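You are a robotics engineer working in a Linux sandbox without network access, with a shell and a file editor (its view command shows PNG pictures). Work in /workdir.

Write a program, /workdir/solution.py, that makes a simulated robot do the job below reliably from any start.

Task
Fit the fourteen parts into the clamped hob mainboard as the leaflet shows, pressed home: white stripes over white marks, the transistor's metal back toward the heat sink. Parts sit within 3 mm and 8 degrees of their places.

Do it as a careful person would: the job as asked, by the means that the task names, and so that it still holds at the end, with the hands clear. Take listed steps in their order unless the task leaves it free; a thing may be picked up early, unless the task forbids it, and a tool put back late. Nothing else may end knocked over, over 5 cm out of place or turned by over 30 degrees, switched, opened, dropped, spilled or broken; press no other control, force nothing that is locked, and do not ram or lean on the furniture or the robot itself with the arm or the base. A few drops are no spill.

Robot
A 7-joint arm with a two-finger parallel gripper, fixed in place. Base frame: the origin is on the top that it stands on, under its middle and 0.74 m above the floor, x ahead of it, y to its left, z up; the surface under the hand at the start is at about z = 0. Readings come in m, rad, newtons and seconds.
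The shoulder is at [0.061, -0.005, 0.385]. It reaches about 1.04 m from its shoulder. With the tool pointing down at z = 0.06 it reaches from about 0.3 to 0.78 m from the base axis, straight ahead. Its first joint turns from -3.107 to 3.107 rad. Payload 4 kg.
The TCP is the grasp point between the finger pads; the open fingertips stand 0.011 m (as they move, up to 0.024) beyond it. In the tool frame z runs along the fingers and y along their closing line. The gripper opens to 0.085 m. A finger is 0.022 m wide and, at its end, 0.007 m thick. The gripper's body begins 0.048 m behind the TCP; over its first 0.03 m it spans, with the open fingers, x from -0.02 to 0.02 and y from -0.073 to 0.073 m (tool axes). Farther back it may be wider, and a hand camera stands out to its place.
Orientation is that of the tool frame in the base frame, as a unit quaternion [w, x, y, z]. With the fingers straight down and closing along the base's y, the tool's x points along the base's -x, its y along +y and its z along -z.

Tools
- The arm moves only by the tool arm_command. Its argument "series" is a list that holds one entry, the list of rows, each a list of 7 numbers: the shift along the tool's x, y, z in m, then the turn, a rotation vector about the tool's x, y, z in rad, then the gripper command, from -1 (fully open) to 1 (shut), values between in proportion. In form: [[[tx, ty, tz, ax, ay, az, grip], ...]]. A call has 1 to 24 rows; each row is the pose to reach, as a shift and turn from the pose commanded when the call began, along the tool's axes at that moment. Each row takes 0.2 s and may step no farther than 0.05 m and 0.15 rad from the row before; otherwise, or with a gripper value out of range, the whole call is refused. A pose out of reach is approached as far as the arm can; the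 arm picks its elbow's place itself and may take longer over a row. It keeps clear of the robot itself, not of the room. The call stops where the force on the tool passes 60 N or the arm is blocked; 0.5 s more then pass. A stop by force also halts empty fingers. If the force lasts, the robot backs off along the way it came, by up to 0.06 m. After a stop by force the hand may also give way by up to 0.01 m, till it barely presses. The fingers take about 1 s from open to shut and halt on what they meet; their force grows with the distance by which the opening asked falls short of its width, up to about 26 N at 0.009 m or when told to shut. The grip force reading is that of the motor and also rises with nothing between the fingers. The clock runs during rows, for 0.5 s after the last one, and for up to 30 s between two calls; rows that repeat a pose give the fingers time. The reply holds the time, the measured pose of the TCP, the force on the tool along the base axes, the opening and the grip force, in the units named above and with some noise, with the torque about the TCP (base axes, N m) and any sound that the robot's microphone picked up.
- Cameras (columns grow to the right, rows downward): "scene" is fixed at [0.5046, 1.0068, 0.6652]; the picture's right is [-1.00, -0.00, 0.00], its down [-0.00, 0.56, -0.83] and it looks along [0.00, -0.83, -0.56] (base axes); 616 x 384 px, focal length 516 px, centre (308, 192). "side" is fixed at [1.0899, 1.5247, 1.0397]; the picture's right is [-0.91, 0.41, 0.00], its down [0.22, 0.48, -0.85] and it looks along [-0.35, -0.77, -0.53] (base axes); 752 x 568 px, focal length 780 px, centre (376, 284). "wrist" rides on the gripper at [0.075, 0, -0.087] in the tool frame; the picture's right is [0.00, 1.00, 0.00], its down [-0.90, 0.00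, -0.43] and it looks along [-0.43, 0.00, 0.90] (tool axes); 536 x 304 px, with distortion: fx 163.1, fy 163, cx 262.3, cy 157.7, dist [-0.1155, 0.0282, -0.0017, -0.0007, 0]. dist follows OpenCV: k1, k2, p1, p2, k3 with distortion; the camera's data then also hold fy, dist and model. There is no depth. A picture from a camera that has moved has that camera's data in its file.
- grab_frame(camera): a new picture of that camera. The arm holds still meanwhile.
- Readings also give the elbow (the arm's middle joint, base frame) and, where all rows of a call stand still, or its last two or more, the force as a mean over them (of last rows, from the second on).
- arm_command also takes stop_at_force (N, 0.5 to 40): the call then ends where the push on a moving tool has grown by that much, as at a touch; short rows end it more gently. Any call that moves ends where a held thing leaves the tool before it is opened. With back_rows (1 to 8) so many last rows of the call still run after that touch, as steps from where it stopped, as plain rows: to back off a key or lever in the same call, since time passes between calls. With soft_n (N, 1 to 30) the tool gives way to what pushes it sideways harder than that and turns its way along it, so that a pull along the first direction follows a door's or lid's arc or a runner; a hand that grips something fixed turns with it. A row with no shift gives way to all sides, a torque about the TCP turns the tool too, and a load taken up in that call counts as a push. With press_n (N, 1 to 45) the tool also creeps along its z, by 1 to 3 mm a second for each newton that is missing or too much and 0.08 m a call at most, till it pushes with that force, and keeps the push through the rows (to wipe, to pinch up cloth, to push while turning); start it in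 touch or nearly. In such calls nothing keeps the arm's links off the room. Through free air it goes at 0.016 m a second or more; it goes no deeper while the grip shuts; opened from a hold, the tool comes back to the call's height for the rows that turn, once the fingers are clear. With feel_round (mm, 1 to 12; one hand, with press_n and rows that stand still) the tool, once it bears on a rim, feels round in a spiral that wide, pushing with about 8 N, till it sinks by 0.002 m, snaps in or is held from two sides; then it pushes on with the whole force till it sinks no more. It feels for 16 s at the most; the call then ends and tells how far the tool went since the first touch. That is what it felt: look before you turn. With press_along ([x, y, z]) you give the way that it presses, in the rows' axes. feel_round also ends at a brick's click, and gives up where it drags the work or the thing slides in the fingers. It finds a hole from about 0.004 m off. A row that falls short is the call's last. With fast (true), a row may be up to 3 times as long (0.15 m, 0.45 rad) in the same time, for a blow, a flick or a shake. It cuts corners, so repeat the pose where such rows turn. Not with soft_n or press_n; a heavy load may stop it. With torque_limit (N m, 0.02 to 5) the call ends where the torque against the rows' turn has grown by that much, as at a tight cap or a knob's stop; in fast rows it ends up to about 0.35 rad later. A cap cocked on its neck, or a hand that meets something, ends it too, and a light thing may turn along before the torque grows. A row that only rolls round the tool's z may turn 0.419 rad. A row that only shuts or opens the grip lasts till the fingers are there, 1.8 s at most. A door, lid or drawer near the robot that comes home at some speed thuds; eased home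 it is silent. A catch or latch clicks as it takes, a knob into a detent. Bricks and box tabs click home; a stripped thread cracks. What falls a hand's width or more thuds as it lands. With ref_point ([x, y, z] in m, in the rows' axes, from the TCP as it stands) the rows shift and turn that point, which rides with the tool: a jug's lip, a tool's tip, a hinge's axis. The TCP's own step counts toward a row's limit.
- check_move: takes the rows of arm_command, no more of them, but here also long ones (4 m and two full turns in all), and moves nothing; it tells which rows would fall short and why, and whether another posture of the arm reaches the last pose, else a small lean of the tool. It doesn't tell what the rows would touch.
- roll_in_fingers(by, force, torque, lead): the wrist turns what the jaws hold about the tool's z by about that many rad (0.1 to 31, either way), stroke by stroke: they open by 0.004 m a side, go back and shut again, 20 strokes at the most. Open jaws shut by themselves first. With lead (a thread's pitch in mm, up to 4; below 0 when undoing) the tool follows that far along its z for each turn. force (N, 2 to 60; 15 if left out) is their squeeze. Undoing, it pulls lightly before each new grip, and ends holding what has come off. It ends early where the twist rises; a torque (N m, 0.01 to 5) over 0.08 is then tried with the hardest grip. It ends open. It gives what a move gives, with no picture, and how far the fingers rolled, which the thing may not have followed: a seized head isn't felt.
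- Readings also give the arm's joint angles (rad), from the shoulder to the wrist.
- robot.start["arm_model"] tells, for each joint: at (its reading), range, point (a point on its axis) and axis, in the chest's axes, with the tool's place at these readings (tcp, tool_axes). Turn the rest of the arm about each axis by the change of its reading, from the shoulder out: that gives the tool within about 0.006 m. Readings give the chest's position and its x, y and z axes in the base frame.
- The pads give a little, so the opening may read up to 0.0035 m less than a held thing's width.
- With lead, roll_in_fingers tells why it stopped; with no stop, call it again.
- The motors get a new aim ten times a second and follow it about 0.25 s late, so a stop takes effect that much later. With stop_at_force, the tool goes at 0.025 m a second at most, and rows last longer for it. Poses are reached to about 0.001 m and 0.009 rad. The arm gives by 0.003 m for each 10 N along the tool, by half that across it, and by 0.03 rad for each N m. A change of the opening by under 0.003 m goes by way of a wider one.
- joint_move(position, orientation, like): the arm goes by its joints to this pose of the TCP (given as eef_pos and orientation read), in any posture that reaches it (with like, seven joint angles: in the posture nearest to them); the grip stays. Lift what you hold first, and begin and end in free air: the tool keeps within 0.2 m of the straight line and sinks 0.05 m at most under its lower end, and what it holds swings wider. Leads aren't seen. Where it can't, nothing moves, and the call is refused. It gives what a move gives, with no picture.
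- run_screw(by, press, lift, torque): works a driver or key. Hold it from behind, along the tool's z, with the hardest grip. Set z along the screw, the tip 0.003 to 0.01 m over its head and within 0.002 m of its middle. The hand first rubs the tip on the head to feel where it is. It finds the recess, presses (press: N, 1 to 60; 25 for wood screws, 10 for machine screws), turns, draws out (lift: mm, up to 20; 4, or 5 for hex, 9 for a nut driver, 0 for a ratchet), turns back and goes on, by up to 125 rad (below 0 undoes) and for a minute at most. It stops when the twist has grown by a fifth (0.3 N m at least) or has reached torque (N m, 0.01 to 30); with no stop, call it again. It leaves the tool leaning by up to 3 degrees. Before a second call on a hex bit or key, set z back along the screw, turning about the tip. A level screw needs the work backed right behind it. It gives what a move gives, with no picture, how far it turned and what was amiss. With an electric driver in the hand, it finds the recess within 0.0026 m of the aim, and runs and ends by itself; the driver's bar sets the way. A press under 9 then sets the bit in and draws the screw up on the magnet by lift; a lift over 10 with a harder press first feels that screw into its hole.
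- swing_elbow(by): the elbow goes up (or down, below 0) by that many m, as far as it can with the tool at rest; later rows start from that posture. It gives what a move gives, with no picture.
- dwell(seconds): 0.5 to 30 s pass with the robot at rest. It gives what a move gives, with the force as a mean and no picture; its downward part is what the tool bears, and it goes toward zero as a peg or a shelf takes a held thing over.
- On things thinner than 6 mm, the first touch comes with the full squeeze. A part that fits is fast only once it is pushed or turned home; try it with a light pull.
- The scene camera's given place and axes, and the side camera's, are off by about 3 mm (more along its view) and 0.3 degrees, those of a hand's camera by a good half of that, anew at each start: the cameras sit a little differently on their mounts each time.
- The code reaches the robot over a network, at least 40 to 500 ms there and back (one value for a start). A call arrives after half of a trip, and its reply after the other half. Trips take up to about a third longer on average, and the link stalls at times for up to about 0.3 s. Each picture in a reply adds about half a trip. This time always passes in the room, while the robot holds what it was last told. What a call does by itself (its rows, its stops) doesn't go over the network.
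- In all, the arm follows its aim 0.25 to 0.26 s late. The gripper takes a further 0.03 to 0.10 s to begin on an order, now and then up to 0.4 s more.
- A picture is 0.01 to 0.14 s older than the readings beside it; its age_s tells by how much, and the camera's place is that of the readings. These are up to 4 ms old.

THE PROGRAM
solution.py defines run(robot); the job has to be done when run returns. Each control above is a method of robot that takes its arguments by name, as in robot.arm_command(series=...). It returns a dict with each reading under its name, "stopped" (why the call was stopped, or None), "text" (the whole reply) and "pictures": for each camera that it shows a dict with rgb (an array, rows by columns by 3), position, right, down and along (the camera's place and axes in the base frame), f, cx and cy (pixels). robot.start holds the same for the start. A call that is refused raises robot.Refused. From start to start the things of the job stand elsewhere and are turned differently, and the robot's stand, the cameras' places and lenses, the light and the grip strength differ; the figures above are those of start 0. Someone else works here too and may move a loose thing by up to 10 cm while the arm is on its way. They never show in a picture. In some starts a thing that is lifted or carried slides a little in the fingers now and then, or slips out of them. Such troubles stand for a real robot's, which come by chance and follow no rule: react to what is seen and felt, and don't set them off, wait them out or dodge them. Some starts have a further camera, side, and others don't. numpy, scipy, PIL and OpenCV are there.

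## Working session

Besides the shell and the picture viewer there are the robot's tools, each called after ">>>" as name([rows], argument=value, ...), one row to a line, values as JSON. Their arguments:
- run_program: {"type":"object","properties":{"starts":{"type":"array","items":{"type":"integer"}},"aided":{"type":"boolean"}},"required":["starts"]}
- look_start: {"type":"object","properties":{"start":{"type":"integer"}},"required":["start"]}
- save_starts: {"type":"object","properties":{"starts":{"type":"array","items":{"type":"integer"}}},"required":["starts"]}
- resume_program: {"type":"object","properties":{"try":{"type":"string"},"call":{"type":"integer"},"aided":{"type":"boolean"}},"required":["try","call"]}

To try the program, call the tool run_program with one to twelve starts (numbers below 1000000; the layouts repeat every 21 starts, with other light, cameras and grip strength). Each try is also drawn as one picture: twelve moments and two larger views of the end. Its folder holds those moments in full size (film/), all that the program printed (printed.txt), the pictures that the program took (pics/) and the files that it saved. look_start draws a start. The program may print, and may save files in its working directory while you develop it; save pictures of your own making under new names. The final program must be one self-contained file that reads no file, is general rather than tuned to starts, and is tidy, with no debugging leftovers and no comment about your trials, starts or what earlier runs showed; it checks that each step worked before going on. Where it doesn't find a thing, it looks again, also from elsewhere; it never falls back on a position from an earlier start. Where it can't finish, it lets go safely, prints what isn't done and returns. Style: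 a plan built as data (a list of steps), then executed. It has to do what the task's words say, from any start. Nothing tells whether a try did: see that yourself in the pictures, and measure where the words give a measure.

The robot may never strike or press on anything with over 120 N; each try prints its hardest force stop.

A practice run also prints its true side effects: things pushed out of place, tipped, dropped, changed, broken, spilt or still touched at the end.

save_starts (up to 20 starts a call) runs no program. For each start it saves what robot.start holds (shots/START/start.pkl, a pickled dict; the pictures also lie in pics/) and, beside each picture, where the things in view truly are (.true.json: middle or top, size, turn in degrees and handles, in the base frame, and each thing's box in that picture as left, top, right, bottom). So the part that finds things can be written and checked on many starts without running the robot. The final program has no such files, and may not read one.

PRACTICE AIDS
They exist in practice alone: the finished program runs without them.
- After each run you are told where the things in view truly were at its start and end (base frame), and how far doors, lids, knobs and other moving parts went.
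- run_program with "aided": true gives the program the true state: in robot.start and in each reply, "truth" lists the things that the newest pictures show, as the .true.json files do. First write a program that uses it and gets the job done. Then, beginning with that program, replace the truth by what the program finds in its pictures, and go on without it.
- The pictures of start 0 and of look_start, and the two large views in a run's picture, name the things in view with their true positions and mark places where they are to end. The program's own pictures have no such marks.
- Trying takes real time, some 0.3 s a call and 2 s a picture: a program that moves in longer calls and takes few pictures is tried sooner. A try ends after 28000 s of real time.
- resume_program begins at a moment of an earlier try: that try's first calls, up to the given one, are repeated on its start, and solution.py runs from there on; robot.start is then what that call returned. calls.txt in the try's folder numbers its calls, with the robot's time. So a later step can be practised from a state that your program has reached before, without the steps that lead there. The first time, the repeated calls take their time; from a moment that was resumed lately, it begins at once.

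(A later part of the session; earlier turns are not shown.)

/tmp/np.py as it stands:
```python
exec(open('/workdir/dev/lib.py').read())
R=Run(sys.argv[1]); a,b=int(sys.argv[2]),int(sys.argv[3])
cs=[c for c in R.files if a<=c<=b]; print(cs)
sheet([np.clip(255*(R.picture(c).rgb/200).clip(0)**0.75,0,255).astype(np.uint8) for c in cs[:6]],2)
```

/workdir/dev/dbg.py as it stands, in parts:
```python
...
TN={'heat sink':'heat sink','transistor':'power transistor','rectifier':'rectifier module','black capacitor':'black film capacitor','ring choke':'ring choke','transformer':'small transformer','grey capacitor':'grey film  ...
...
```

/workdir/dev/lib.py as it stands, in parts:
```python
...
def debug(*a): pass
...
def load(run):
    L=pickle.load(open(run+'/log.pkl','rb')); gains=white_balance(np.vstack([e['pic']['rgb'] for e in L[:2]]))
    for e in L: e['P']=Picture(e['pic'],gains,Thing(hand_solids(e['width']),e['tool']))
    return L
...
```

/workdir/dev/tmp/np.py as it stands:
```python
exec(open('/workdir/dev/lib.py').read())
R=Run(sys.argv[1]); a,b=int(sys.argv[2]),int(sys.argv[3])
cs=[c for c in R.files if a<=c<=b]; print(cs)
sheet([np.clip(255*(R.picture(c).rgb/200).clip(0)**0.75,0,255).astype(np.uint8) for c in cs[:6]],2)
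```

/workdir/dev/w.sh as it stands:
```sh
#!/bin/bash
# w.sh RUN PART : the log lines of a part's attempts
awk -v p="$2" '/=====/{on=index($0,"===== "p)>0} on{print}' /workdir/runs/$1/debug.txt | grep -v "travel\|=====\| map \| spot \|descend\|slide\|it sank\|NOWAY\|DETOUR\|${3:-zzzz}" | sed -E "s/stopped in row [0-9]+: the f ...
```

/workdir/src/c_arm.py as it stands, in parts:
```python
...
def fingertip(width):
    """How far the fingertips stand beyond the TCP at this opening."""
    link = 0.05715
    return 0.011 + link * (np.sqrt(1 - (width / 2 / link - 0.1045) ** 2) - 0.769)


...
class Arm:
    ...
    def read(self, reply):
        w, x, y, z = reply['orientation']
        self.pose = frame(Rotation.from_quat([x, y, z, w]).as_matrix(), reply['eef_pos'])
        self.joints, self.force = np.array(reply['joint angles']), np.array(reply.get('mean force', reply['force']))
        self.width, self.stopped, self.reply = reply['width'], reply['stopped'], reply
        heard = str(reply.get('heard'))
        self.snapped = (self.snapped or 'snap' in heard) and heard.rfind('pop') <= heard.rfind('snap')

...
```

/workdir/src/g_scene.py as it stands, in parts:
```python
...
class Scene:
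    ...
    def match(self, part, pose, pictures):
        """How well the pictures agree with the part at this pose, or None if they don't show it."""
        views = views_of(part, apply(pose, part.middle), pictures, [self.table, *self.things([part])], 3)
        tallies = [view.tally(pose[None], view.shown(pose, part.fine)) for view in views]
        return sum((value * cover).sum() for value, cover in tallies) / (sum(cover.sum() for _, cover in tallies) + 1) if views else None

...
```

```bash
cd /workdir && for s in 1 10 9; do echo "== $s"; dev/w.sh 021_start$s fuse "hover\|NO VIEW"; done
```

```text
== 1
#928 inspect 3 (0,0,0,False,at [-284.6,50.5,3.1] up [0,0,1] yaw -65,ERR [270,-43.7,-19.8] dyaw 224 tilt 0/0)
#928 !! it is not where it seemed to be
#940 FOUND at [-351.5,-34.3,3.1] up [0,0,1] yaw -89 ERR [337.1,41,-19.8] dyaw 199 tilt 0/0
#952 inspect 3 (0,0,0,False,at [-342.5,-34.3,3.1] up [0,0,1] yaw -89,ERR [328.1,41,-19.8] dyaw 200 tilt 0/0)
#952 !! it is not where it seemed to be
#962 FOUND at [-158.2,48.4,3.1] up [0,0,1] yaw -88 ERR [143.7,-41.5,-19.8] dyaw 200 tilt 0/0
#972 inspect 3 (0,0,0,False,at [-167.2,47.5,3.1] up [0,0,1] yaw -83,ERR [152.7,-40.5,-19.8] dyaw 206 tilt 0/0)
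#972 !! it is not where it seemed to be
#982 FOUND at [-349.6,-12.5,3.1] up [0,0,1] yaw -91 ERR [335.2,19.2,-19.8] dyaw 198 tilt 0/0
#993 inspect 3 (0,0,0,False,at [-340.1,-12.2,3.1] up [0,0,1] yaw -113,ERR [325.6,18.9,-19.8] dyaw 176 tilt 0/0)
#993 !! it is not where it seemed to be
#993 NO TRAVEL [ 0.699 -0.383 0. ] [0. 0. 1.]
#994 NO TRAVEL [ 0.279 -0.332 0. ] [0. 0. 1.]
#995 NO TRAVEL [-0.140 -0.382 0. ] [0. 0. 1.]
#996 NO TRAVEL [-0.100 -0.582 0. ] [0. 0. 1.]
#997 NO TRAVEL [-0.020 -0.182 0. ] [0. 0. 1.]
#1027 errors [(fuse,ERR [-95.3,-33.4,28.2] dya)]
#1027 SURVEY 2540.3 9 [] 34
#1036 inspect 3 (0.27,0.35,0.26,False,at [79.8,41.9,51.2] up [0,0,1] yaw 179,ERR [-94.4,-34.6,28.2] dyaw 109 tilt 0/0)
#1042 inspect 5 (0.27,0.32,0.496,False,at [79.8,41.9,51.2] up [0,0,1] yaw -1,ERR [-94.3,-34.6,28.2] dyaw -71 tilt 0/0)
#1042 RELOCATED blue can at [163.1,51.6,7.5] up [0.02,-1,0] yaw -157 ERR [-0.5,-0.9,0.5] dyaw -1 tilt 89/90
#1042 move clip_in 12.6 4.1 0.006 0.004 [[0,-1,0],[0,0,-1]] at [-82,-42,33.3] up [0,0,1] yaw 0
#1050 shut 0.0 0.006 [-0.129 -0.270 -0.568] [0. 0.15 0.02]
#1052 !! the fingers did not shut on it as they should
#1062 inspect 3 (0.25,0.29,0.31,False,at [79.4,42.2,51.2] up [0,0,1] yaw 0,ERR [-93.9,-34.9,28.2] dyaw -70 tilt 0/0)
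#1067 inspect 5 (0.25,0.28,0.529,False,at [79.3,42.2,51.2] up [0,0,1] yaw 178,ERR [-93.8,-34.9,28.2] dyaw 108 tilt 0/0)
#1067 RELOCATED blue can at [163,51.4,7.4] up [0.16,-0.99,0] yaw -156 ERR [-0.4,-0.7,0.4] dyaw 0 tilt 89/90
#1067 move clip_in 12.6 4.1 0.006 0.004 [[0,1,0],[0,0,-1]] at [-82,-42,33.3] up [0,0,1] yaw 0
#1074 shut 0.0 0.006 [0.173 0.177 0.031] [-0.14 0.26 -0.24]
#1076 !! the fingers did not shut on it as they should
#1086 inspect 3 (0.26,0.31,0.292,False,at [78.5,41.8,51.2] up [0,0,1] yaw 0,ERR [-93,-34.4,28.2] dyaw -69 tilt 0/0)
#1093 inspect 5 (0.26,0.28,0.42,False,at [79,41.8,51.2] up [0,0,1] yaw 178,ERR [-93.5,-34.4,28.2] dyaw 108 tilt 0/0)
#1093 RELOCATED blue can at [162.8,51.4,7.5] up [-0.01,-1,0] yaw -156 ERR [-0.2,-0.7,0.5] dyaw 0 tilt 89/90
#1093 nudge at [79,41.8,51.2] up [0,0,1] yaw 178 [12.020 12.020 0. ] 0.049
#1099 nudged [-11.9 -11.4 0.1] [0.6 0.1 0.3]
#1111 inspect 3 (0.31,0.4,0.303,True,at [77.5,42.6,48.1] up [0,0.16,0.99] yaw -178,ERR [-92,-35.3,25.1] dyaw 111 tilt 9/0)
#1111 move set_down 5.2 -0.4 0.006 0.001 [[0,-1,0.2],[-0.5,-0.1,-0.9]] at [-135,-135,3.1] up [0,0.16,0.99] yaw -179
#1118 shut 0.000 0.006 [ 0.659 1.265 -0.670] [0.88 0.65 2.9 ]
#1120 !! the fingers did not shut on it as they should
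#1128 inspect 3 (0.28,0.32,0.189,True,at [78.1,42.4,48.1] up [0.01,0.22,0.97] yaw -179,ERR [-92.6,-35.1,25.1] dyaw 110 tilt 12/0)
#1135 inspect 5 (0.27,0.31,0.212,True,at [78.8,41.7,48.1] up [-0.01,0.4,0.92] yaw 179,ERR [-93.3,-34.4,25.1] dyaw 109 tilt 23/0)
#1135 RELOCATED blue can at [163,51.6,7.5] up [0.05,-1,0] yaw -156 ERR [-0.4,-0.9,0.5] dyaw 0 tilt 89/90
#1135 nudge at [78.8,41.7,48.1] up [-0.01,0.4,0.92] yaw 179 [-6.505 15.706 0. ] 0.048
#1142 nudged [ 4.9 -14.7 0.1] [-0.6 2.7 1.6]
== 10
#515 inspect 3 (0.62,0.76,0.76,False,at [364.3,124.3,3.1] up [0,0,1] yaw -2,ERR [0.6,-0.7,0.1] dyaw 0 tilt 0/0)
#515 move clip_in 12.6 4.1 0.006 0.004 [[0,-1,0],[0,0,-1]] at [-82,-42,33.3] up [0,0,1] yaw 180
#524 STOP stopped in row 2: the held thing left the tool [0.2,-1,1.9]
#524 shut 0.0 0.006 [-0.253 -2.444 -4.118] [ 0.3 -0.01 3.46]
#526 !! the fingers did not shut on it as they should
#533 inspect 3 (0.64,0.79,0.787,False,at [364.8,122.9,3.1] up [0,0,1] yaw 178,ERR [0.2,-1.1,0.1] dyaw 179 tilt 0/0)
#533 move clip_in 12.6 4.1 0.006 0.004 [[0,1,0],[0,0,-1]] at [-82,-42,33.3] up [0,0,1] yaw 0
#542 shut 0.006 0.006 [ 0.326 0.127 -0.218] [ 0.26 -0.04 0.42]
#545 STOP stopped in row 16: the held thing left the tool [-0.3,0.1,-0.9]
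#545 SHORT [-0. 0.96 -0.41 1.51 0.48 0.78 0.18] time: 1399.9
eef_pos: [0.582,0.124,0.097]
orientation: [-0.001,0.924,0.383,0]
force: [-0.3,0.1,-0.9]
wrist_torque: [-0.01,-0.05,0.03]
width: 0.000
grasp_force: 25.0
joint angles: [-0.005
#545 !! stopped in row 16: the held thing left the tool
#553 inspect 3 (0,-0.89,2.943,True,at [426.9,135.2,10.9] up [0.51,0.1,0.85] yaw -141,ERR [-267,-434.6,-12.1] dyaw 14 tilt 31/99)
#553 !! it is not where it seemed to be
#562 FOUND at [142.7,180.7,39.6] up [0.62,-0.65,0.44] yaw 124 ERR [-33.8,-266,16.6] dyaw -79 tilt 64/99
#572 inspect 3 (0.58,0.54,0.015,True,at [127.1,190.6,48] up [0.87,-0.33,-0.36] yaw 113,ERR [-15.8,-262,25] dyaw 269 tilt 111/99)
#572 nudge at [127.1,190.6,48] up [0.87,-0.33,-0.36] yaw 113 [45. -0. 0.] 0.058
#577 nudged [-32.3 -32.6 -0.6] [-0.3 -0.2 -0.7]
#588 inspect 3 (0.09,0.27,0.117,True,at [122.5,188.1,6.5] up [-0.22,0.12,0.97] yaw 177,ERR [-14.3,-256.9,-16.5] dyaw -26 tilt 14/99)
#588 !! it is not where it seemed to be
#618 errors [(fuse,ERR [194.7,26.2,7.6] dyaw )]
#618 SURVEY 1581.5 9 [] 57
#626 inspect 3 (0.58,0.6,0.027,True,at [-225.5,167,20.3] up [-0.27,0.83,-0.49] yaw -169,ERR [217,3.8,-2.7] dyaw -13 tilt 119/99)
#626 nudge at [-225.5,167,20.3] up [-0.27,0.83,-0.49] yaw -169 [-65. 0. 0.] 0.022
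#630 nudged [44.9 46.2 -0.4] [-0.3 -0.1 -0.1]
#637 inspect 2 (0.61,0.63,0.116,True,at [-264.7,167.2,23.8] up [-0.11,0.82,-0.57] yaw -179,ERR [244.9,31.4,0.8] dyaw -23 tilt 124/99)
#645 inspect 4 (0.6,0.6,0.073,True,at [-263.5,169.5,24.7] up [0.17,0.82,-0.54] yaw 163,ERR [245.7,29,1.7] dyaw -40 tilt 122/99)
#645 nudge at [-263.5,169.5,24.7] up [0.17,0.82,-0.54] yaw 163 [-45. 0. 0.] 0.028
#651 nudged [32.4 31.9 0. ] [ 1.2 -1.1 1.1]
#663 inspect 3 (0.62,0.58,0.034,True,at [-269.5,170.8,23.5] up [-0.09,0.78,-0.62] yaw 179,ERR [250.8,32.3,0.5] dyaw -25 tilt 128/99)
#663 nudge at [-269.5,170.8,23.5] up [-0.09,0.78,-0.62] yaw 179 [-30. 0. 0.] 0.022
#668 nudged [21.6 21.5 -0.8] [ 0.2 -0.7 -0.7]
#675 inspect 2 (0.6,0.54,0.046,True,at [-271.7,169.6,30.6] up [-0.67,0.07,0.74] yaw -38,ERR [251.5,34.7,7.6] dyaw 117 tilt 42/99)
#680 inspect 4 (0.59,0.57,0.083,True,at [-271.3,171.5,29.8] up [-0.61,-0.02,0.79] yaw -41,ERR [252.6,33.1,6.8] dyaw 113 tilt 37/99)
#680 move set_down 1.8 -0.8 0.006 0.001 [[0,-1,0],[-0.3,0,-0.9]] at [-165,-135,3.1] up [0,-0.03,1] yaw -74
#687 shut 0.0 0.006 [ 0.200 -0.043 -0.134] [-0.09 -0.16 0.1 ]
#689 !! the fingers did not shut on it as they should
== 9
#551 inspect 3 (0.63,0.83,0.51,False,at [-42.1,91.5,3.2] up [0,0,1] yaw -164,ERR [-0.2,0.4,0.2] dyaw 179 tilt 0/0)
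#551 move set_down 8.3 0.7 0.006 0.002 [[0,1,0],[0,0,-1]] at [-75,-135,3.2] up [0,0,1] yaw -134
#559 shut 0.006 0.006 [-0.329 0.986 0.881] [ 0.1 -0.68 1.2 ]
#563 down [-1.097 -0.236 0. ] [0. 0.3 1.1] touch
#573 inspect 3 (0.61,0.76,1.105,False,at [-75.2,-136.2,3.1] up [0,0,1] yaw -135,ERR [-0.3,0.1,0.1] dyaw 179 tilt 0/0)
#573 move clip_in 12.6 4.1 0.006 0.004 [[0,-1,0],[0,0,-1]] at [-82,-42,33.3] up [0,0,1] yaw 180
#581 shut 0.000 0.006 [-0.530 1.006 -3.818] [ 0.62 -0.07 2.88]
#583 !! the fingers did not shut on it as they should
#591 inspect 3 (0.6,0.76,0.764,False,at [-79.8,-131.4,3.1] up [0,0,1] yaw -137,ERR [0.4,0.1,0.1] dyaw 178 tilt 0/120)
#591 move clip_in 12.6 4.1 0.006 0.004 [[0,1,0],[0,0,-1]] at [-82,-42,33.3] up [0,0,1] yaw 0
#599 shut 0.0 0.006 [-0.475 -1.123 -3.718] [ 0.01 -0.31 3.9 ]
#601 !! the fingers did not shut on it as they should
#609 inspect 3 (0.61,0.76,0.76,False,at [-82.2,-129.2,3.2] up [0,0,1] yaw -138,ERR [-0.4,0.2,0.2] dyaw 178 tilt 0/165)
#609 nudge at [-82.2,-129.2,3.2] up [0,0,1] yaw -138 [17. -0. 0.] 0.001
#615 nudged [-12.5 -11. 1. ] [1. 0.3 0.4]
#625 inspect 3 (0.6,0.76,0.757,False,at [-75.3,-135.7,3.2] up [0,0,1] yaw -133,ERR [-0.9,-0.1,0.1] dyaw 179 tilt 0/60)
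#625 move clip_in 10.1 4.1 0.006 0.004 [[0,-1,0],[0,0,-1]] at [-82,-42,33.3] up [0,0,1] yaw 180
#633 shut 0.006 0.006 [-0.432 0.045 0.381] [-0.16 0.12 0.23]
#637 DROPPED [0.493,0.237,0.023],yaw: 135,tilt: 90,foot_top_z: [0.02,0.026]}
#639 !! test drop
#648 FOUND at [-86.2,-51.1,23.2] up [0,0,1] yaw 90 ERR [-0.5,0.6,0.2] dyaw 180 tilt 0/90
#655 inspect 3 (0.43,0.54,0.573,False,at [-85.8,-51.1,23.2] up [0,0,1] yaw -89,ERR [-0.8,0.4,0.2] dyaw 0 tilt 0/90)
#655 move clip_in 8.9 2.9 0.006 0.004 [[0,1,0],[0,0,-1]] at [-82,-42,33.3] up [0,0,1] yaw 0
#661 shut 0.005 0.006 [-0.293 -0.083 -1.118] [-0.16 0.11 1.21]
#662 STOP stopped in row 3: the held thing left the tool [0,0.1,0.4]
#665 !! it slipped out of the fingers
#671 NO TRAVEL [ 0.204 -0.191 0. ] [0. 0. 1.]
#694 errors []
#694 SURVEY 1864.8 9 [] 41
#702 inspect 3 (0.42,0.57,0.68,False,at [-85.7,-51.2,23.2] up [0,0,1] yaw -87,ERR [-0.9,0.3,0.2] dyaw 1 tilt 0/90)
#702 move clip_in 6.4 2.9 0.006 0.004 [[0,-1,0],[0,0,-1]] at [-82,-42,33.3] up [0,0,1] yaw 180
#709 shut 0.005 0.006 [-0.361 -0.013 -0.818] [-0.18 -0.13 1.19]
#710 STOP stopped in row 3: the held thing left the tool [0.7,-0.2,1.4]
#713 !! it slipped out of the fingers
#721 FOUND at [-88.2,-52,23.2] up [0,0,1] yaw -96 ERR [-0.7,0.7,0.2] dyaw 0 tilt 0/0
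#730 inspect 3 (0.38,0.51,0.613,False,at [-87.6,-51,23.2] up [0,0,1] yaw 84,ERR [-0.4,-0.4,0.2] dyaw 179 tilt 0/0)
#730 nudge at [-87.6,-51,23.2] up [0,0,1] yaw 84 [12.020 12.020 0. ] 0.021
#736 nudged [ 0.2 -16.7 1. ] [-0.8 0.4 -1. ]
#746 inspect 3 (0.41,0.51,0.649,False,at [-77.9,-49.6,23.2] up [0,0,1] yaw -83,ERR [-0.4,0.7,0.2] dyaw 0 tilt 0/82)
#746 move set_down -0.1 2.3 0.006 0.004 [[0,1,0],[0,0,-1]] at [-75,-135,3.2] up [0,0,1] yaw -74
#754 shut 0.005 0.006 [-0.486 -0.471 -0.918] [-0.24 -0.21 1.02]
#755 STOP stopped in row 3: the held thing left the tool [-0.7,-0.1,-0.7]
#758 !! it slipped out of the fingers
```

```bash
cd /workdir && cat > /tmp/fp.py <<'EOF'
# all fuse picks: tip height before/after shutting, force, outcome
exec(open('/workdir/dev/lib.py').read())
import re
for d in sorted(glob.glob('/workdir/runs/014*')+glob.glob('/workdir/runs/021*')):
    name=d.split('/')[-1]; L,N=pickle.load(open(d+'/log.pkl','rb')); part=None
    for l in open(d+'/debug.txt'):
        m=re.match(r'#(\d+) move (\S+)',l)
        if m: part=m[2]; mv=l
        m=re.match(r'#(\d+) shut',l)
        if m and part==sys.argv[1]:
            i=int(m[1]); rs=[r for n,k,r in L[i-5:i+2] if 'eef_pos' in r]
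            t=[t for n,k,r in L[:i-3] for t in r.get('truth',[]) if t['name']==TN[[k for k in TN if k.startswith(part)][0]]][-1]
            g=t['centre'][2]-0.003
            print(name[4:],i,'g%.0f'%(g*1000),mv.split()[5],' '.join('%.1f/%.1f/%.1f%s'%((r['eef_pos'][2]-fingertip(r['width'])-g)*1000,r['force'][2],r['width']*1000,'S' if r['stopped'] else '') for r in rs[-5:]))
EOF
python3 /tmp/fp.py fuse
```

```text
start0 446 g0 4.1 2.8/0.5/14.2 2.0/1.0/14.2 1.6/-0.5/6.4 16.4/-0.1/6.4 59.9/0.6/6.4
start12 519 g0 4.1 4.6/0.0/13.8 2.1/-0.8/13.8 2.2/0.5/6.0 16.5/0.3/6.0 67.1/0.2/0.0S
start12 548 g0 4.1 2.7/1.0/13.8 0.4/0.0/13.8 0.6/0.3/6.3 16.5/-0.7/6.3 42.8/0.5/6.3
start14 603 g14 4.1 1.7/0.1/14.1 0.8/-0.2/14.1 0.8/-0.1/6.6 15.7/-0.7/6.6 43.1/0.6/6.6
start2 563 g0 3.1 4.8/-0.2/14.0 1.7/-0.7/14.0 2.0/0.4/6.3 25.9/0.4/6.3 88.2/0.0/6.3
start6 665 g0 4.1 1.3/0.6/14.2 2.5/-0.5/14.2 2.4/0.7/6.2 17.7/-0.5/6.2 45.4/-0.9/0.0S
start8 464 g0 4.1 5.5/0.9/13.8 1.4/-0.5/13.8 1.6/0.4/6.3 16.2/0.0/6.3 57.0/0.8/6.3
start1 1050 g20 4.1 30.3/-0.7/13.9 30.5/0.0/13.9 30.7/0.4/0.0 30.4/0.1/14.0 45.1/0.5/14.0
start1 1074 g20 4.1 29.9/0.2/13.9 29.8/-0.1/13.9 30.1/-0.1/0.0 29.8/0.6/14.1 45.0/0.7/14.1
start1 1118 g20 -0.4 30.6/1.8/8.1 30.6/4.1/8.4 30.6/3.3/0.2 30.2/2.2/7.4 46.0/-0.2/7.9
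start10 524 g0 4.1 2.0/-0.2/14.0 2.2/0.4/14.0 6.2/1.9/0.0S 5.8/0.2/14.0 21.0/0.8/14.0
start10 542 g0 4.1 3.1/0.7/14.1 1.9/0.7/14.1 2.1/0.0/6.4 16.5/0.9/5.8 79.3/-0.1/5.8
start10 687 g20 -0.8 0.6/-0.1/7.8 -1.9/0.1/7.8 -1.7/-0.1/0.0 -2.0/1.1/8.1 16.8/-0.3/8.1
start11 445 g20 4.1 4.8/0.2/14.8 1.8/1.0/14.8 2.3/0.8/6.3 17.3/-1.0/5.4 -6.8/0.4/5.4
start11 678 g0 4.1 2.0/0.0/13.9 1.1/-0.4/13.9 1.1/0.1/6.3 16.2/0.3/6.3 57.8/0.4/6.3
start11 747 g20 4.1 28.9/0.4/14.1 31.1/-0.1/14.1 31.3/-0.5/0.0 31.0/0.5/13.9 46.1/-0.1/13.9
start11 773 g20 4.1 29.4/-0.5/13.9 30.6/0.1/13.9 30.8/-0.7/0.0 30.5/-0.7/14.2 44.8/-0.3/14.2
start11 866 g20 3.1 29.7/-0.3/14.2 28.8/0.7/14.2 29.0/-0.4/0.0 41.8/-0.9/0.0 41.5/0.2/19.8
start11 904 g20 4.1 34.0/0.2/13.8 29.6/-0.1/13.8 29.8/0.0/0.0 29.5/-0.3/14.1 44.5/-0.5/14.1
start13 437 g20 4.1 1.8/-0.7/13.7 1.7/0.9/13.7 1.8/0.7/6.4 31.8/1.1/6.4 -6.7/0.3/6.4
start13 814 g0 4.1 1.4/0.2/14.0 1.6/-0.7/14.0 2.6/-0.4/6.0 17.2/-0.7/6.0 17.1/0.3/0.1S
start13 842 g0 4.1 1.4/-0.8/13.8 1.5/0.8/13.8 1.6/-0.2/6.4 16.8/0.6/6.4 68.1/-0.8/6.4
start15 789 g0 4.1 2.7/0.1/14.0 0.9/-0.3/14.0 1.0/-0.2/6.3 16.8/-0.3/6.3 43.4/0.6/6.3
start16 936 g14 1.7 2.0/-0.1/14.9 2.9/0.5/14.9 2.9/-0.1/6.1 18.4/0.1/6.1 -3.3/-0.3/6.1
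start16 960 g0 4.1 0.8/-0.7/13.8 1.9/0.8/13.8 1.9/0.9/6.1 17.5/0.2/6.1 52.1/-0.7/6.1
start16 994 g0 4.1 1.4/-0.5/14.1 3.3/-0.8/14.1 6.1/0.8/0.0S 5.6/-0.1/14.0 20.4/0.0/14.0
start16 1010 g0 4.1 3.8/0.2/14.1 1.6/-0.8/14.1 6.1/0.9/0.0S 5.6/1.1/14.0 21.6/0.7/14.0
start16 1047 g0 4.1 2.8/0.1/13.8 2.0/0.3/13.8 6.1/0.8/0.0S 6.1/1.4/14.1 21.7/0.2/14.1
start16 1098 g0 4.1 2.1/0.6/14.2 0.8/0.1/14.2 0.9/-0.6/6.2 15.7/0.0/6.2 43.4/0.8/6.2
start17 1183 g0 0.5 2.5/0.4/9.3 2.4/0.1/9.3 2.5/0.5/6.4 19.5/-1.0/6.4 13.8/-1.2/6.4
start17 1206 g0 4.1 1.8/0.2/14.0 2.1/0.2/14.0 2.2/0.0/6.2 17.1/0.2/6.2 57.8/-0.1/6.2
start17 1246 g20 0.3 5.7/0.2/10.2 5.3/0.2/10.2S 7.4/6.0/0.3 13.8/0.6/0.3S 26.3/-0.1/0.3
start17 1280 g20 0.3 5.0/0.4/10.1 5.0/1.0/10.1 7.4/6.3/0.0 13.7/0.0/0.0S 23.8/0.4/0.0
start17 1329 g20 3.2 5.3/-0.2/10.4 2.9/-0.1/10.4S 3.0/-0.5/6.4 23.7/0.1/6.4 -7.1/0.1/6.4
start17 1351 g0 4.1 1.5/0.0/14.2 1.8/0.1/14.2 6.3/0.6/0.0S 5.8/0.4/13.8 20.3/-0.9/13.8
start17 1370 g0 4.1 3.1/0.0/14.1 1.3/-0.1/14.1 1.4/-0.4/6.3 16.4/0.2/6.3 52.4/-0.5/6.3
start3 64 g20 4.1 1.8/-0.2/14.3 2.9/0.1/14.3 5.4/4.3/0.0 5.3/0.1/14.1 17.5/-0.1/14.1
start3 85 g20 4.1 2.3/0.2/14.0 1.1/-0.4/14.0 1.3/0.9/6.4 15.8/0.2/6.4 -6.3/-0.4/6.4
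start3 618 g0 4.1 3.9/-0.3/13.9 2.0/-0.1/13.9 2.4/1.7/6.0 16.9/-0.3/6.0 66.8/-0.5/6.0
start3 755 g20 4.1 29.7/-0.3/14.1 29.7/0.8/14.1 29.9/0.1/0.1 29.6/0.2/14.5 45.0/-0.1/14.5
start3 816 g20 0.6 32.5/-0.6/7.8 30.0/0.1/7.8S 30.2/0.0/0.0 47.1/0.1/0.0 46.6/0.1/20.0
start4 1219 g0 3.2 2.9/-0.5/13.6 1.4/-0.8/13.6 1.9/0.9/5.7 11.9/0.3/0.0S 30.1/-0.3/0.0
start4 1245 g0 3.1 2.4/-0.8/14.0 1.4/0.2/14.0 1.5/-0.5/6.2 30.8/-0.1/6.2 120.2/0.2/6.2
start5 996 g0 4.1 5.5/0.0/14.0 1.8/-0.4/14.0 1.9/-0.3/6.4 17.2/-0.1/6.4 44.0/0.4/5.6
start7 1438 g0 4.1 0.9/0.2/14.1 2.0/0.2/14.1 2.0/0.0/5.9 16.9/0.2/5.9 91.9/0.0/0.0S
start7 1471 g0 3.4 4.3/-0.2/14.2 3.3/-0.7/14.2 5.9/6.1/0.1 5.7/-0.7/14.0 26.5/0.3/14.0
start7 1491 g0 4.1 1.3/0.3/13.7 1.4/0.0/13.7 1.4/0.5/6.2 16.1/0.2/6.2 90.7/0.5/6.2
start9 559 g0 0.7 2.7/1.2/9.5 1.9/2.8/9.5 1.0/0.0/6.4 24.5/0.8/6.4 13.0/-0.8/6.4
start9 581 g0 4.1 1.5/0.9/14.1 2.5/0.0/14.1 5.9/5.7/0.2 5.8/0.0/13.9 17.3/-0.1/13.9
start9 599 g0 4.1 1.3/-1.0/14.1 2.8/0.3/14.1 5.8/5.4/0.0 5.7/0.1/13.7 17.2/0.4/13.7
start9 633 g0 4.1 2.4/-0.2/14.1 1.3/0.4/14.1 1.5/0.8/6.4 16.0/-0.7/6.4 43.0/0.4/6.4
start9 661 g20 2.9 5.0/1.8/14.3 2.0/0.0/14.3 3.0/2.9/5.3 10.3/0.4/0.0S 23.4/-0.3/0.0
start9 709 g20 2.9 5.0/0.0/14.3 1.7/-0.4/14.3 2.7/1.6/5.4 13.3/1.4/0.0S 22.0/-0.3/0.0
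start9 754 g20 2.3 1.9/0.4/13.8 1.9/-1.0/13.8 2.8/0.8/5.5 18.0/-0.7/0.1S 23.5/0.8/0.1
```

```bash
cd /workdir && grep "spot fuse" runs/021_start1/debug.txt | cut -c1-420; for s in 1 3 4 5 7 9 10 11 13 15 16 17; do echo $s $(grep -m1 errors runs/021_start$s/debug.txt | cut -c1-250) $(grep -m1 SURVEY runs/021_start$s/debug.txt); done; python3 /tmp/np.py 021_start1 14 32
```

```text
#47 spot fuse [(0.38, 0.21, 0.17, 0.33, [-0.022, 0.013, 0.02]), (0.22, 0.03, 0.09, 0.26, [-0.245, 0.064, 0.014]), (0.21, 0.49, 0.26, 0.32, [-0.283, 0.08, 0.0])]
#84 spot fuse []
#230 spot fuse []
#390 spot fuse []
#426 spot fuse []
#940 spot fuse [(0.28, 0.49, 0.25, 0.31, [-0.351, 0.027, 0.0]), (0.27, 0.51, 0.25, 0.31, [-0.351, 0.002, 0.0]), (0.27, 0.43, 0.2, 0.27, [-0.351, 0.051, 0.0]), (0.24, 0.57, 0.26, 0.3, [-0.352, -0.034, 0.0]), (0.22, 0.62, 0.21, 0.23, [-0.353, -0.066, 0.0]), (0.2, 0.27, 0.16, 0.29, [-0.26, -0.076, 0.014])]
#962 spot fuse [(0.19, 0.51, 0.2, 0.24, [-0.158, 0.048, 0.0]), (0.18, 0.21, 0.15, 0.3, [-0.163, -0.054, 0.014]), (0.17, 0.42, 0.16, 0.23, [-0.158, 0.014, 0.0]), (0.17, 0.41, 0.18, 0.25, [-0.159, -0.02, 0.0])]
#982 spot fuse [(0.19, 0.44, 0.21, 0.28, [-0.35, 0.011, 0.0]), (0.19, 0.57, 0.4, 0.46, [-0.35, -0.013, 0.0]), (0.18, 0.33, 0.18, 0.28, [-0.35, 0.038, 0.0])]
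#1027 spot fuse [(0.35, 0.46, 0.31, 0.41, [-0.014, 0.008, 0.02]), (0.32, 0.49, 0.38, 0.48, [0.081, 0.041, 0.048]), (0.22, 0.09, 0.04, 0.11, [-0.076, 0.043, 0.052])]
#1158 spot fuse [(0.28, 0.46, 0.32, 0.42, [0.078, 0.047, 0.05])]
#1304 spot fuse []
#1321 spot fuse [(0.17, 0.37, 0.24, 0.36, [0.118, 0.062, 0.022])]
#1335 spot fuse []
#1354 spot fuse [(0.48, 0.58, 0.33, 0.38, [-0.015, 0.007, 0.02])]
1 #47 errors [('fuse', 'ERR [260.8, -69.7, -19.8] dy')] #47 SURVEY 104.0 9 [] 66
3 #47 errors [] #47 SURVEY 106.5 10 [] 19
4 #46 errors [] #46 SURVEY 111.9 10 [] 64
5 #43 errors [] #43 SURVEY 115.3 9 [] 39
7 #66 errors [] #66 SURVEY 170.8 10 [] 67
9 #44 errors [('heat sink', 'ERR [7.9, -4.1, 0.0] dyaw 18'), ('ring choke', 'ERR [-7.7, 6.6, 1.7] dyaw 17')] #44 SURVEY 100.6 10 [] 64
10 #46 errors [('black capacitor', 'ERR [-4.0, 4.2, -5.5] dyaw 0')] #46 SURVEY 113.2 10 [] 12
11 #52 errors [('black capacitor', 'ERR [9.7, 6.3, -0.5] dyaw -3')] #52 SURVEY 97.1 9 [] 40
13 #46 errors [('black capacitor', 'ERR [-496.1, -263.6, 9.0] dy')] #46 SURVEY 141.3 9 [] 35
15 #57 errors [] #57 SURVEY 140.9 10 [] 48
16 #65 errors [('heat sink', 'ERR [297.9, -314.5, -1.5] dy'), ('grey capacitor', 'ERR [-284.6, 309.7, 8.0] dya')] #65 SURVEY 149.8 9 [] 27
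17 #59 errors [] #59 SURVEY 143.4 10 [] 52
[15, 18, 20, 23, 25, 28, 31]
```

View /workdir/v/a.png

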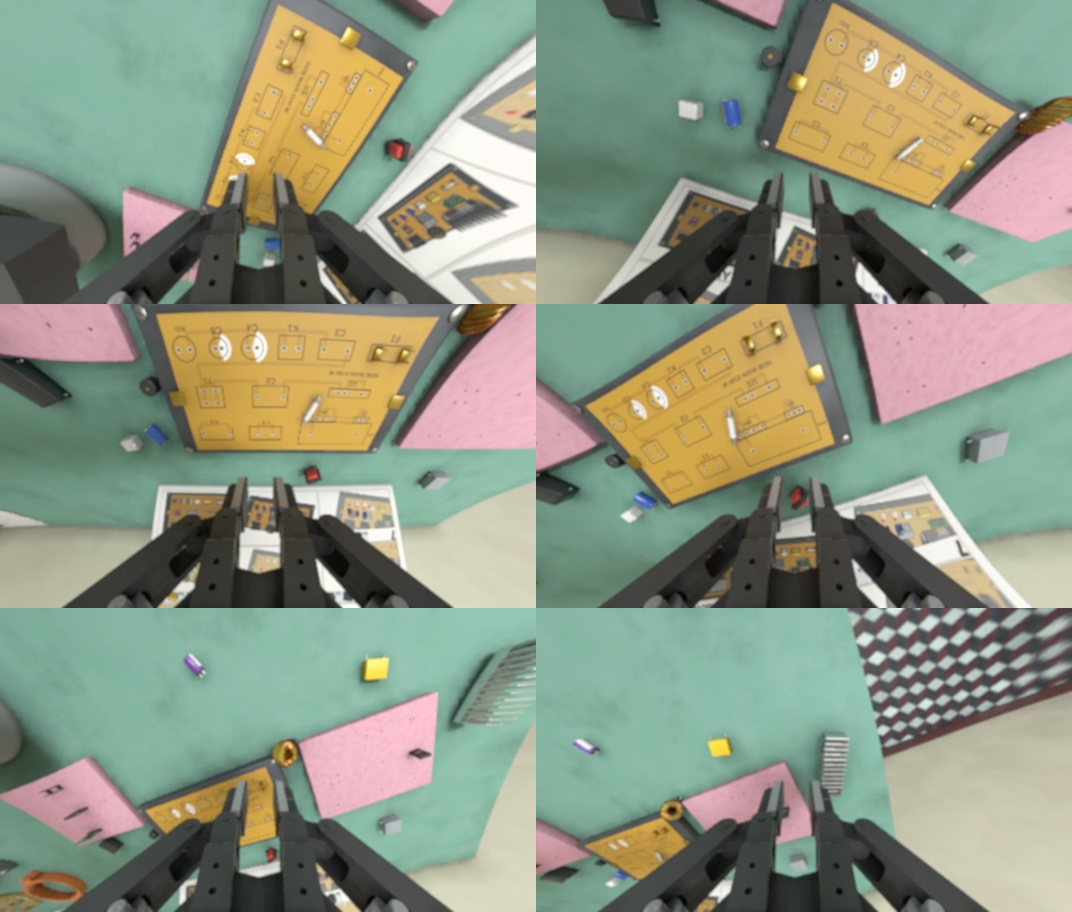

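```bash
cd /workdir && echo == 15; dev/w.sh 021_start15 transistor "hover\|NO VIEW"; echo == 4;  dev/w.sh 021_start4 transistor "hover\|NO VIEW"; echo == 7;  dev/w.sh 021_start7 rectifier "hover\|NO VIEW"
```

```text
== 15
#94 inspect 3 (0.47,0.43,0.124,False,at [-317.6,-4.3,24.5] up [0,0,1] yaw -1,ERR [0.6,-1,-0.5] dyaw -1 tilt 0/0)
#94 move plug_in 11.9 3.5 0.016 0.004 [[1,0,0],[0,0,-1]] at [-82,23,30.5] up [0,0,1] yaw 0
#102 shut 0.016 0.016 [-0.064 -0.413 -0.234] [-0.3 -0.02 0.18]
#107 DROPPED [0.162,-0.329,0.023],yaw: 169,tilt: 90,foot_top_z: [0.02,0.025]}
#109 !! test drop
#119 FOUND at [111.5,68.8,2.5] up [0,-1,0] yaw 87 ERR [-146.4,-72.5,-20.5] dyaw 98 tilt 89/90
#129 inspect 3
#129 !! it is not where it seemed to be
#141 FOUND at [41.5,157.5,19.3] up [0.81,0.5,-0.3] yaw -16 ERR [-72.8,-164,-2.8] dyaw -5 tilt 107/90
#151 inspect 3 (0.28,0.3,0.021,True,at [40.8,173.1,37.7] up [0.67,0.62,-0.4] yaw -26,ERR [-72.7,-179.6,15.9] dyaw -15 tilt 113/90)
#157 inspect 5 (0.67,0.18,0.009,True,at [37.4,174.9,47.1] up [0.22,0.91,-0.36] yaw -6,ERR [-69.2,-181.4,25.1] dyaw 4 tilt 111/90)
#157 !! it is not where it seemed to be
#168 NOTFOUND (array([-0.032 ,-0.003, 0.023 ]),90)
#168 !! it is not to be seen
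#210 errors []
#210 SURVEY 648.5 10 [] 19
#222 inspect 3 (0.23,0.72,0.105,False,at [-32.5,-6.3,22.5] up [0,-1,0] yaw 169,ERR [-0.1,-0.3,-0.5] dyaw 180 tilt 89/90)
#222 move set_down 6.5 3.9 0.016 0.004 [[1,0,0],[0,1,0]] at [-299,-79.4,14.2] up [0,-0.53,0.85] yaw 0
#230 shut 0.015 0.016 [-0.276 0.583 0.765] [ 0.19 -0.03 0.19]
#235 down [0.814 0.812 1.277] [-0.2 0.5 0.1] touch
#244 inspect 3 (0.27,0.69,0.058,False,at [-299.8,-90.9,2.5] up [0,-1,0] yaw 0,ERR [-0.3,-0.5,-0.5] dyaw 179 tilt 89/90)
#244 move set_down 4.6 2.7 0.016 0.004 [[1,0,0],[0,1,-0.3]] at [-299,-79.4,14.2] up [0,-0.53,0.85] yaw 0
#254 shut 0.016 0.016 [0.788 0.062 0.012] [-0.23 -0.09 0.22]
#258 down [0.216 0.607 1.754] [0. 0.2 0.1] touch
#267 inspect 3 (0.23,0.59,0.052,True,at [-299.4,-84.6,11.6] up [0.02,-0.82,0.58] yaw -1,ERR [0.3,-0.3,0.9] dyaw 178 tilt 54/49)
#267 move plug_in 10.9 2.9 0.016 0.004 [[1,0,0],[0,0.1,-1]] at [-82,23,30.5] up [0,0,1] yaw 0
#275 shut 0.016 0.016 [ 0.008 -0.337 -0.208] [0.1 0.05 0.19]
#278 inhand [-0.5 0.1 -0.7] dyaw 2 tilt 5 toolz [ 0. 0.1 -1. ] match 0.181
#281 touch [ 0.2 -1.4 8.1] True
#283 firm [-0.1 -1.1 0.7] 
== 4
#86 inspect 3 (0.59,0.44,0.093,False,at [-294.5,-6.5,24.5] up [0,0,1] yaw -1,ERR [-0.9,-0.8,-0.5] dyaw -5 tilt 0/0)
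#86 move plug_in 12.0 3.5 0.016 0.004 [[1,0,0],[0,0,-1]] at [-82,23,30.5] up [0,0,1] yaw 0
#95 shut 0.016 0.016 [-0.386 0.472 0.565] [-0.02 0.05 0.01]
#97 STOP stopped in row 9: the held thing left the tool [0.5,0.5,0]
#97 SHORT [-0.82 0.76 -0.05 1.92 0.07 0.46 -0.86] time: 271.0
eef_pos: [0.367,-0.302,0.100]
orientation: [0.002,-0.703,0.711,-0.002]
force: [0.5,0.5,0]
wrist_torque: [-0.02,0.02,0.02]
width: 0.0
grasp_force: 31.1
joint angles: [-0.815,
#99 !! it slipped out of the fingers
#108 FOUND at [-262.4,23.4,16.5] up [0,-1,0] yaw -1 ERR [-1,0.3,-0.5] dyaw -2 tilt 89/90
#118 inspect 3 (0.03,-0.05,0.252,True,at [-216.9,96.9,24.1] up [0.98,0.08,-0.2] yaw -36,ERR [-91.1,-104.5,7.7] dyaw -43 tilt 101/90)
#118 !! it is not where it seemed to be
#128 FOUND at [-200.6,-194.6,9.3] up [-1,0,0] yaw 47 ERR [-106.7,191.6,-7.7] dyaw 40 tilt 89/90
#137 inspect 3 (0,0.78,0.036,True,at [-195.9,-196.4,5.4] up [0.16,0.97,0.16] yaw 137,ERR [-111.3,193.4,-12.1] dyaw 130 tilt 80/90)
#137 !! it is not where it seemed to be
#145 FOUND at [-309.4,-2.8,16.5] up [0,-1,0] yaw 6 ERR [-0.4,0.5,-0.5] dyaw 0 tilt 89/90
#153 inspect 3 (0.58,0.75,0.079,False,at [-308.7,-3,16.5] up [0,-1,0] yaw 6,ERR [-1.1,0.7,-0.5] dyaw 0 tilt 89/90)
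#153 move set_down 7.6 3.9 0.016 0.004 [[1,0,0],[0,1,0]] at [-225,-135,2.5] up [0,-1,0] yaw 120
#162 shut 0.015 0.016 [0.560 0.030 0.065] [0.15 0.2 0.29]
#168 down [0.126 0.730 0.1 ] [ 0.2 0. -0.8] touch
#180 inspect 3 (0.39,0.76,0.069,False,at [-225.1,-135.8,2.5] up [0,-1,0] yaw 119,ERR [-0.9,0.1,-0.5] dyaw 0 tilt 89/90)
#180 move plug_in 6.6 1.0 0.016 0.004 [[1,0,0],[0,0.6,-0.8]] at [-82,23,30.5] up [0,0,1] yaw 0
#188 shut 0.015 0.016 [-0.015 -0.440 -0.211 ] [-0.11 -0.07 -0.05]
#193 inhand [-0. -0.3 1.5] dyaw 0 tilt 1 toolz [-0. 0.6 -0.8] match 0.670
#196 touch [-0.6 0.6 4. ] True
== 7
#227 inspect 3 (0.44,0.51,0.066,False,at [230.2,-24.6,24] up [0,0,1] yaw -2,ERR [-0.2,0.8,0] dyaw 0 tilt 0/0)
#227 move plug_in 10.2 2.8 0.03 0.004 [[1,0,0],[0,-0.3,-1]] at [-36,23,30] up [0,0,1] yaw 0
#235 shut 0.029 0.03 [-0.202 0.192 0.641] [-0.01 -0.08 0.26]
#239 HEARD thud
#239 DROPPED [0.202,-0.38,0.002],yaw: 11,tilt: 90,foot_top_z: [0,0.005]}
#241 !! test drop
#252 FOUND at [-23,150.6,2.5] up [0,1,0] yaw 10 ERR [2.3,-5.6,0.5] dyaw 179 tilt 89/90
#261 inspect 3 (0.65,0.76,0.059,False,at [-23,150.7,2.5] up [0,1,0] yaw -169,ERR [1.2,0.2,0.5] dyaw 0 tilt 89/90)
#261 move set_down 2.3 3.9 0.03 0.004 [[1,0,0],[0,-1,0]] at [-195,105,2.5] up [0,1,0] yaw -179
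#269 shut 0.029 0.03 [-0.527 -0.373 -0.515] [-0.02 -0.1 -0.08]
#273 down [-0.026 -0.831 0.3 ] [ 0.6 0.3 -0.2] touch
#285 inspect 3 (0.6,0.71,0.074,False,at [-195.8,105.1,2.5] up [0,1,0] yaw 179,ERR [0.7,0.6,0.5] dyaw 0 tilt 89/90)
#285 move set_down 5.9 3.9 0.03 0.004 [[-1,0,0],[0,-1,0]] at [-279,-80.8,13.7] up [0,0.53,0.85] yaw 180
#293 shut 0.029 0.03 [ 0.231 -0.974 0.884] [0.61 0.26 1.3 ]
#298 down [-0.351 -0.218 0.994] [-0.3 0.6 0.4] touch
#308 inspect 3 (0.4,0.48,0.08,True,at [-279.6,-83.7,12.6] up [0,0.7,0.71] yaw 179,ERR [0.6,0.5,0.5] dyaw 0 tilt 44/43)
#308 move set_down 3.8 2.9 0.03 0.004 [[1,0,0],[0,-0.9,-0.5]] at [-279,-80.8,13.7] up [0,0.53,0.85] yaw 180
#318 shut 0.03 0.03 [ 0.091 -0.750 0.144] [0.34 0.67 0.61]
#322 down [ 0.659 -0.813 2.397] [0.2 0.2 0.4] touch
#332 inspect 3 (0.4,0.53,0.12,True,at [-280.4,-83.8,11.2] up [0,0.73,0.68] yaw 179,ERR [0.5,-0.3,0.2] dyaw 0 tilt 46/49)
#332 move set_down 1.7 2.2 0.03 0.001 [[1,0,0],[0,-0.7,-0.7]] at [-299,-80.8,13.7] up [0,0.53,0.85] yaw 180
#339 STOP stopped in row 2: the held thing left the tool [-0.1,1.4,0.2]
#339 shut 0.0 0.03 [-0.315 -0.235 -0.944] [-0.46 0.25 4.34]
#341 !! the fingers did not shut on it as they should
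#350 inspect 3 (0,0.33,0.115,False,at [-279.3,-59.2,2.5] up [0,1,0] yaw -52,ERR [34.9,-124,0.5] dyaw 45 tilt 89/90)
#350 !! it is not where it seemed to be
#358 FOUND at [-245.8,-181.8,2.5] up [0,1,0] yaw -98 ERR [1,0.9,0.5] dyaw 0 tilt 89/90
#366 inspect 3 (0.54,0.75,0.092,False,at [-246.3,-180.4,2.5] up [0,1,0] yaw -97,ERR [1.5,-0.5,0.5] dyaw 0 tilt 89/90)
#366 move set_down 1.6 3.9 0.03 0.004 [[-1,0,0],[0,-1,0]] at [-279,-80.8,13.7] up [0,0.53,0.85] yaw 180
#375 shut 0.030 0.03 [ 0.157 -0.147 -0.815] [-0.25 0.14 0.28]
#380 down [1.346 1.000 1.456] [-0.3 0. 1. ] touch
#382 NO TRAVEL [ 0.461 -0.150 0.015] [0. 0. 1.8]
#383 NO TRAVEL [ 0.461 -0.150 0.015] [0.000 1. 0.8 ]
#387 inspect 1 (0.51,0.72,0.042,True,at [-279.6,-80.1,13.9] up [0,0.64,0.77] yaw -179,ERR [-0.3,-3.4,1.6] dyaw 0 tilt 40/45)
#392 inspect 3 (0.52,0.6,0.131,True,at [-280.9,-83,12.8] up [0.01,0.72,0.69] yaw 178,ERR [1,-0.1,0.7] dyaw -1 tilt 46/45)
#392 move set_down -0.3 2.2 0.03 0.004 [[1,0,0],[0,-0.7,-0.7]] at [-299,-80.8,13.7] up [0,0.53,0.85] yaw 180
#400 STOP stopped in row 2: the held thing left the tool [0.3,0.8,-0.4]
#400 shut 0.0 0.03 [ 0.789 -0.427 0.536] [-0.43 0.48 3.48]
#402 !! the fingers did not shut on it as they should
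#461 errors []
#461 SURVEY 1330.6 10 [] 57
#472 inspect 3 (0.55,0.73,0.058,False,at [-276.8,-97.1,2.5] up [0,1,0] yaw 169,ERR [1.4,0.7,0.5] dyaw 0 tilt 89/90)
#472 move set_down 0.7 3.9 0.03 0.004 [[1,0,0],[0,-1,0]] at [-285,-165,2.5] up [0,1,0] yaw -179
#479 shut 0.029 0.03 [ 0.36 0.087 -0.115] [0.46 0.17 0.06]
#484 down [-1.425 0.281 0.2 ] [-1.6 -0.2 1.2] touch
```

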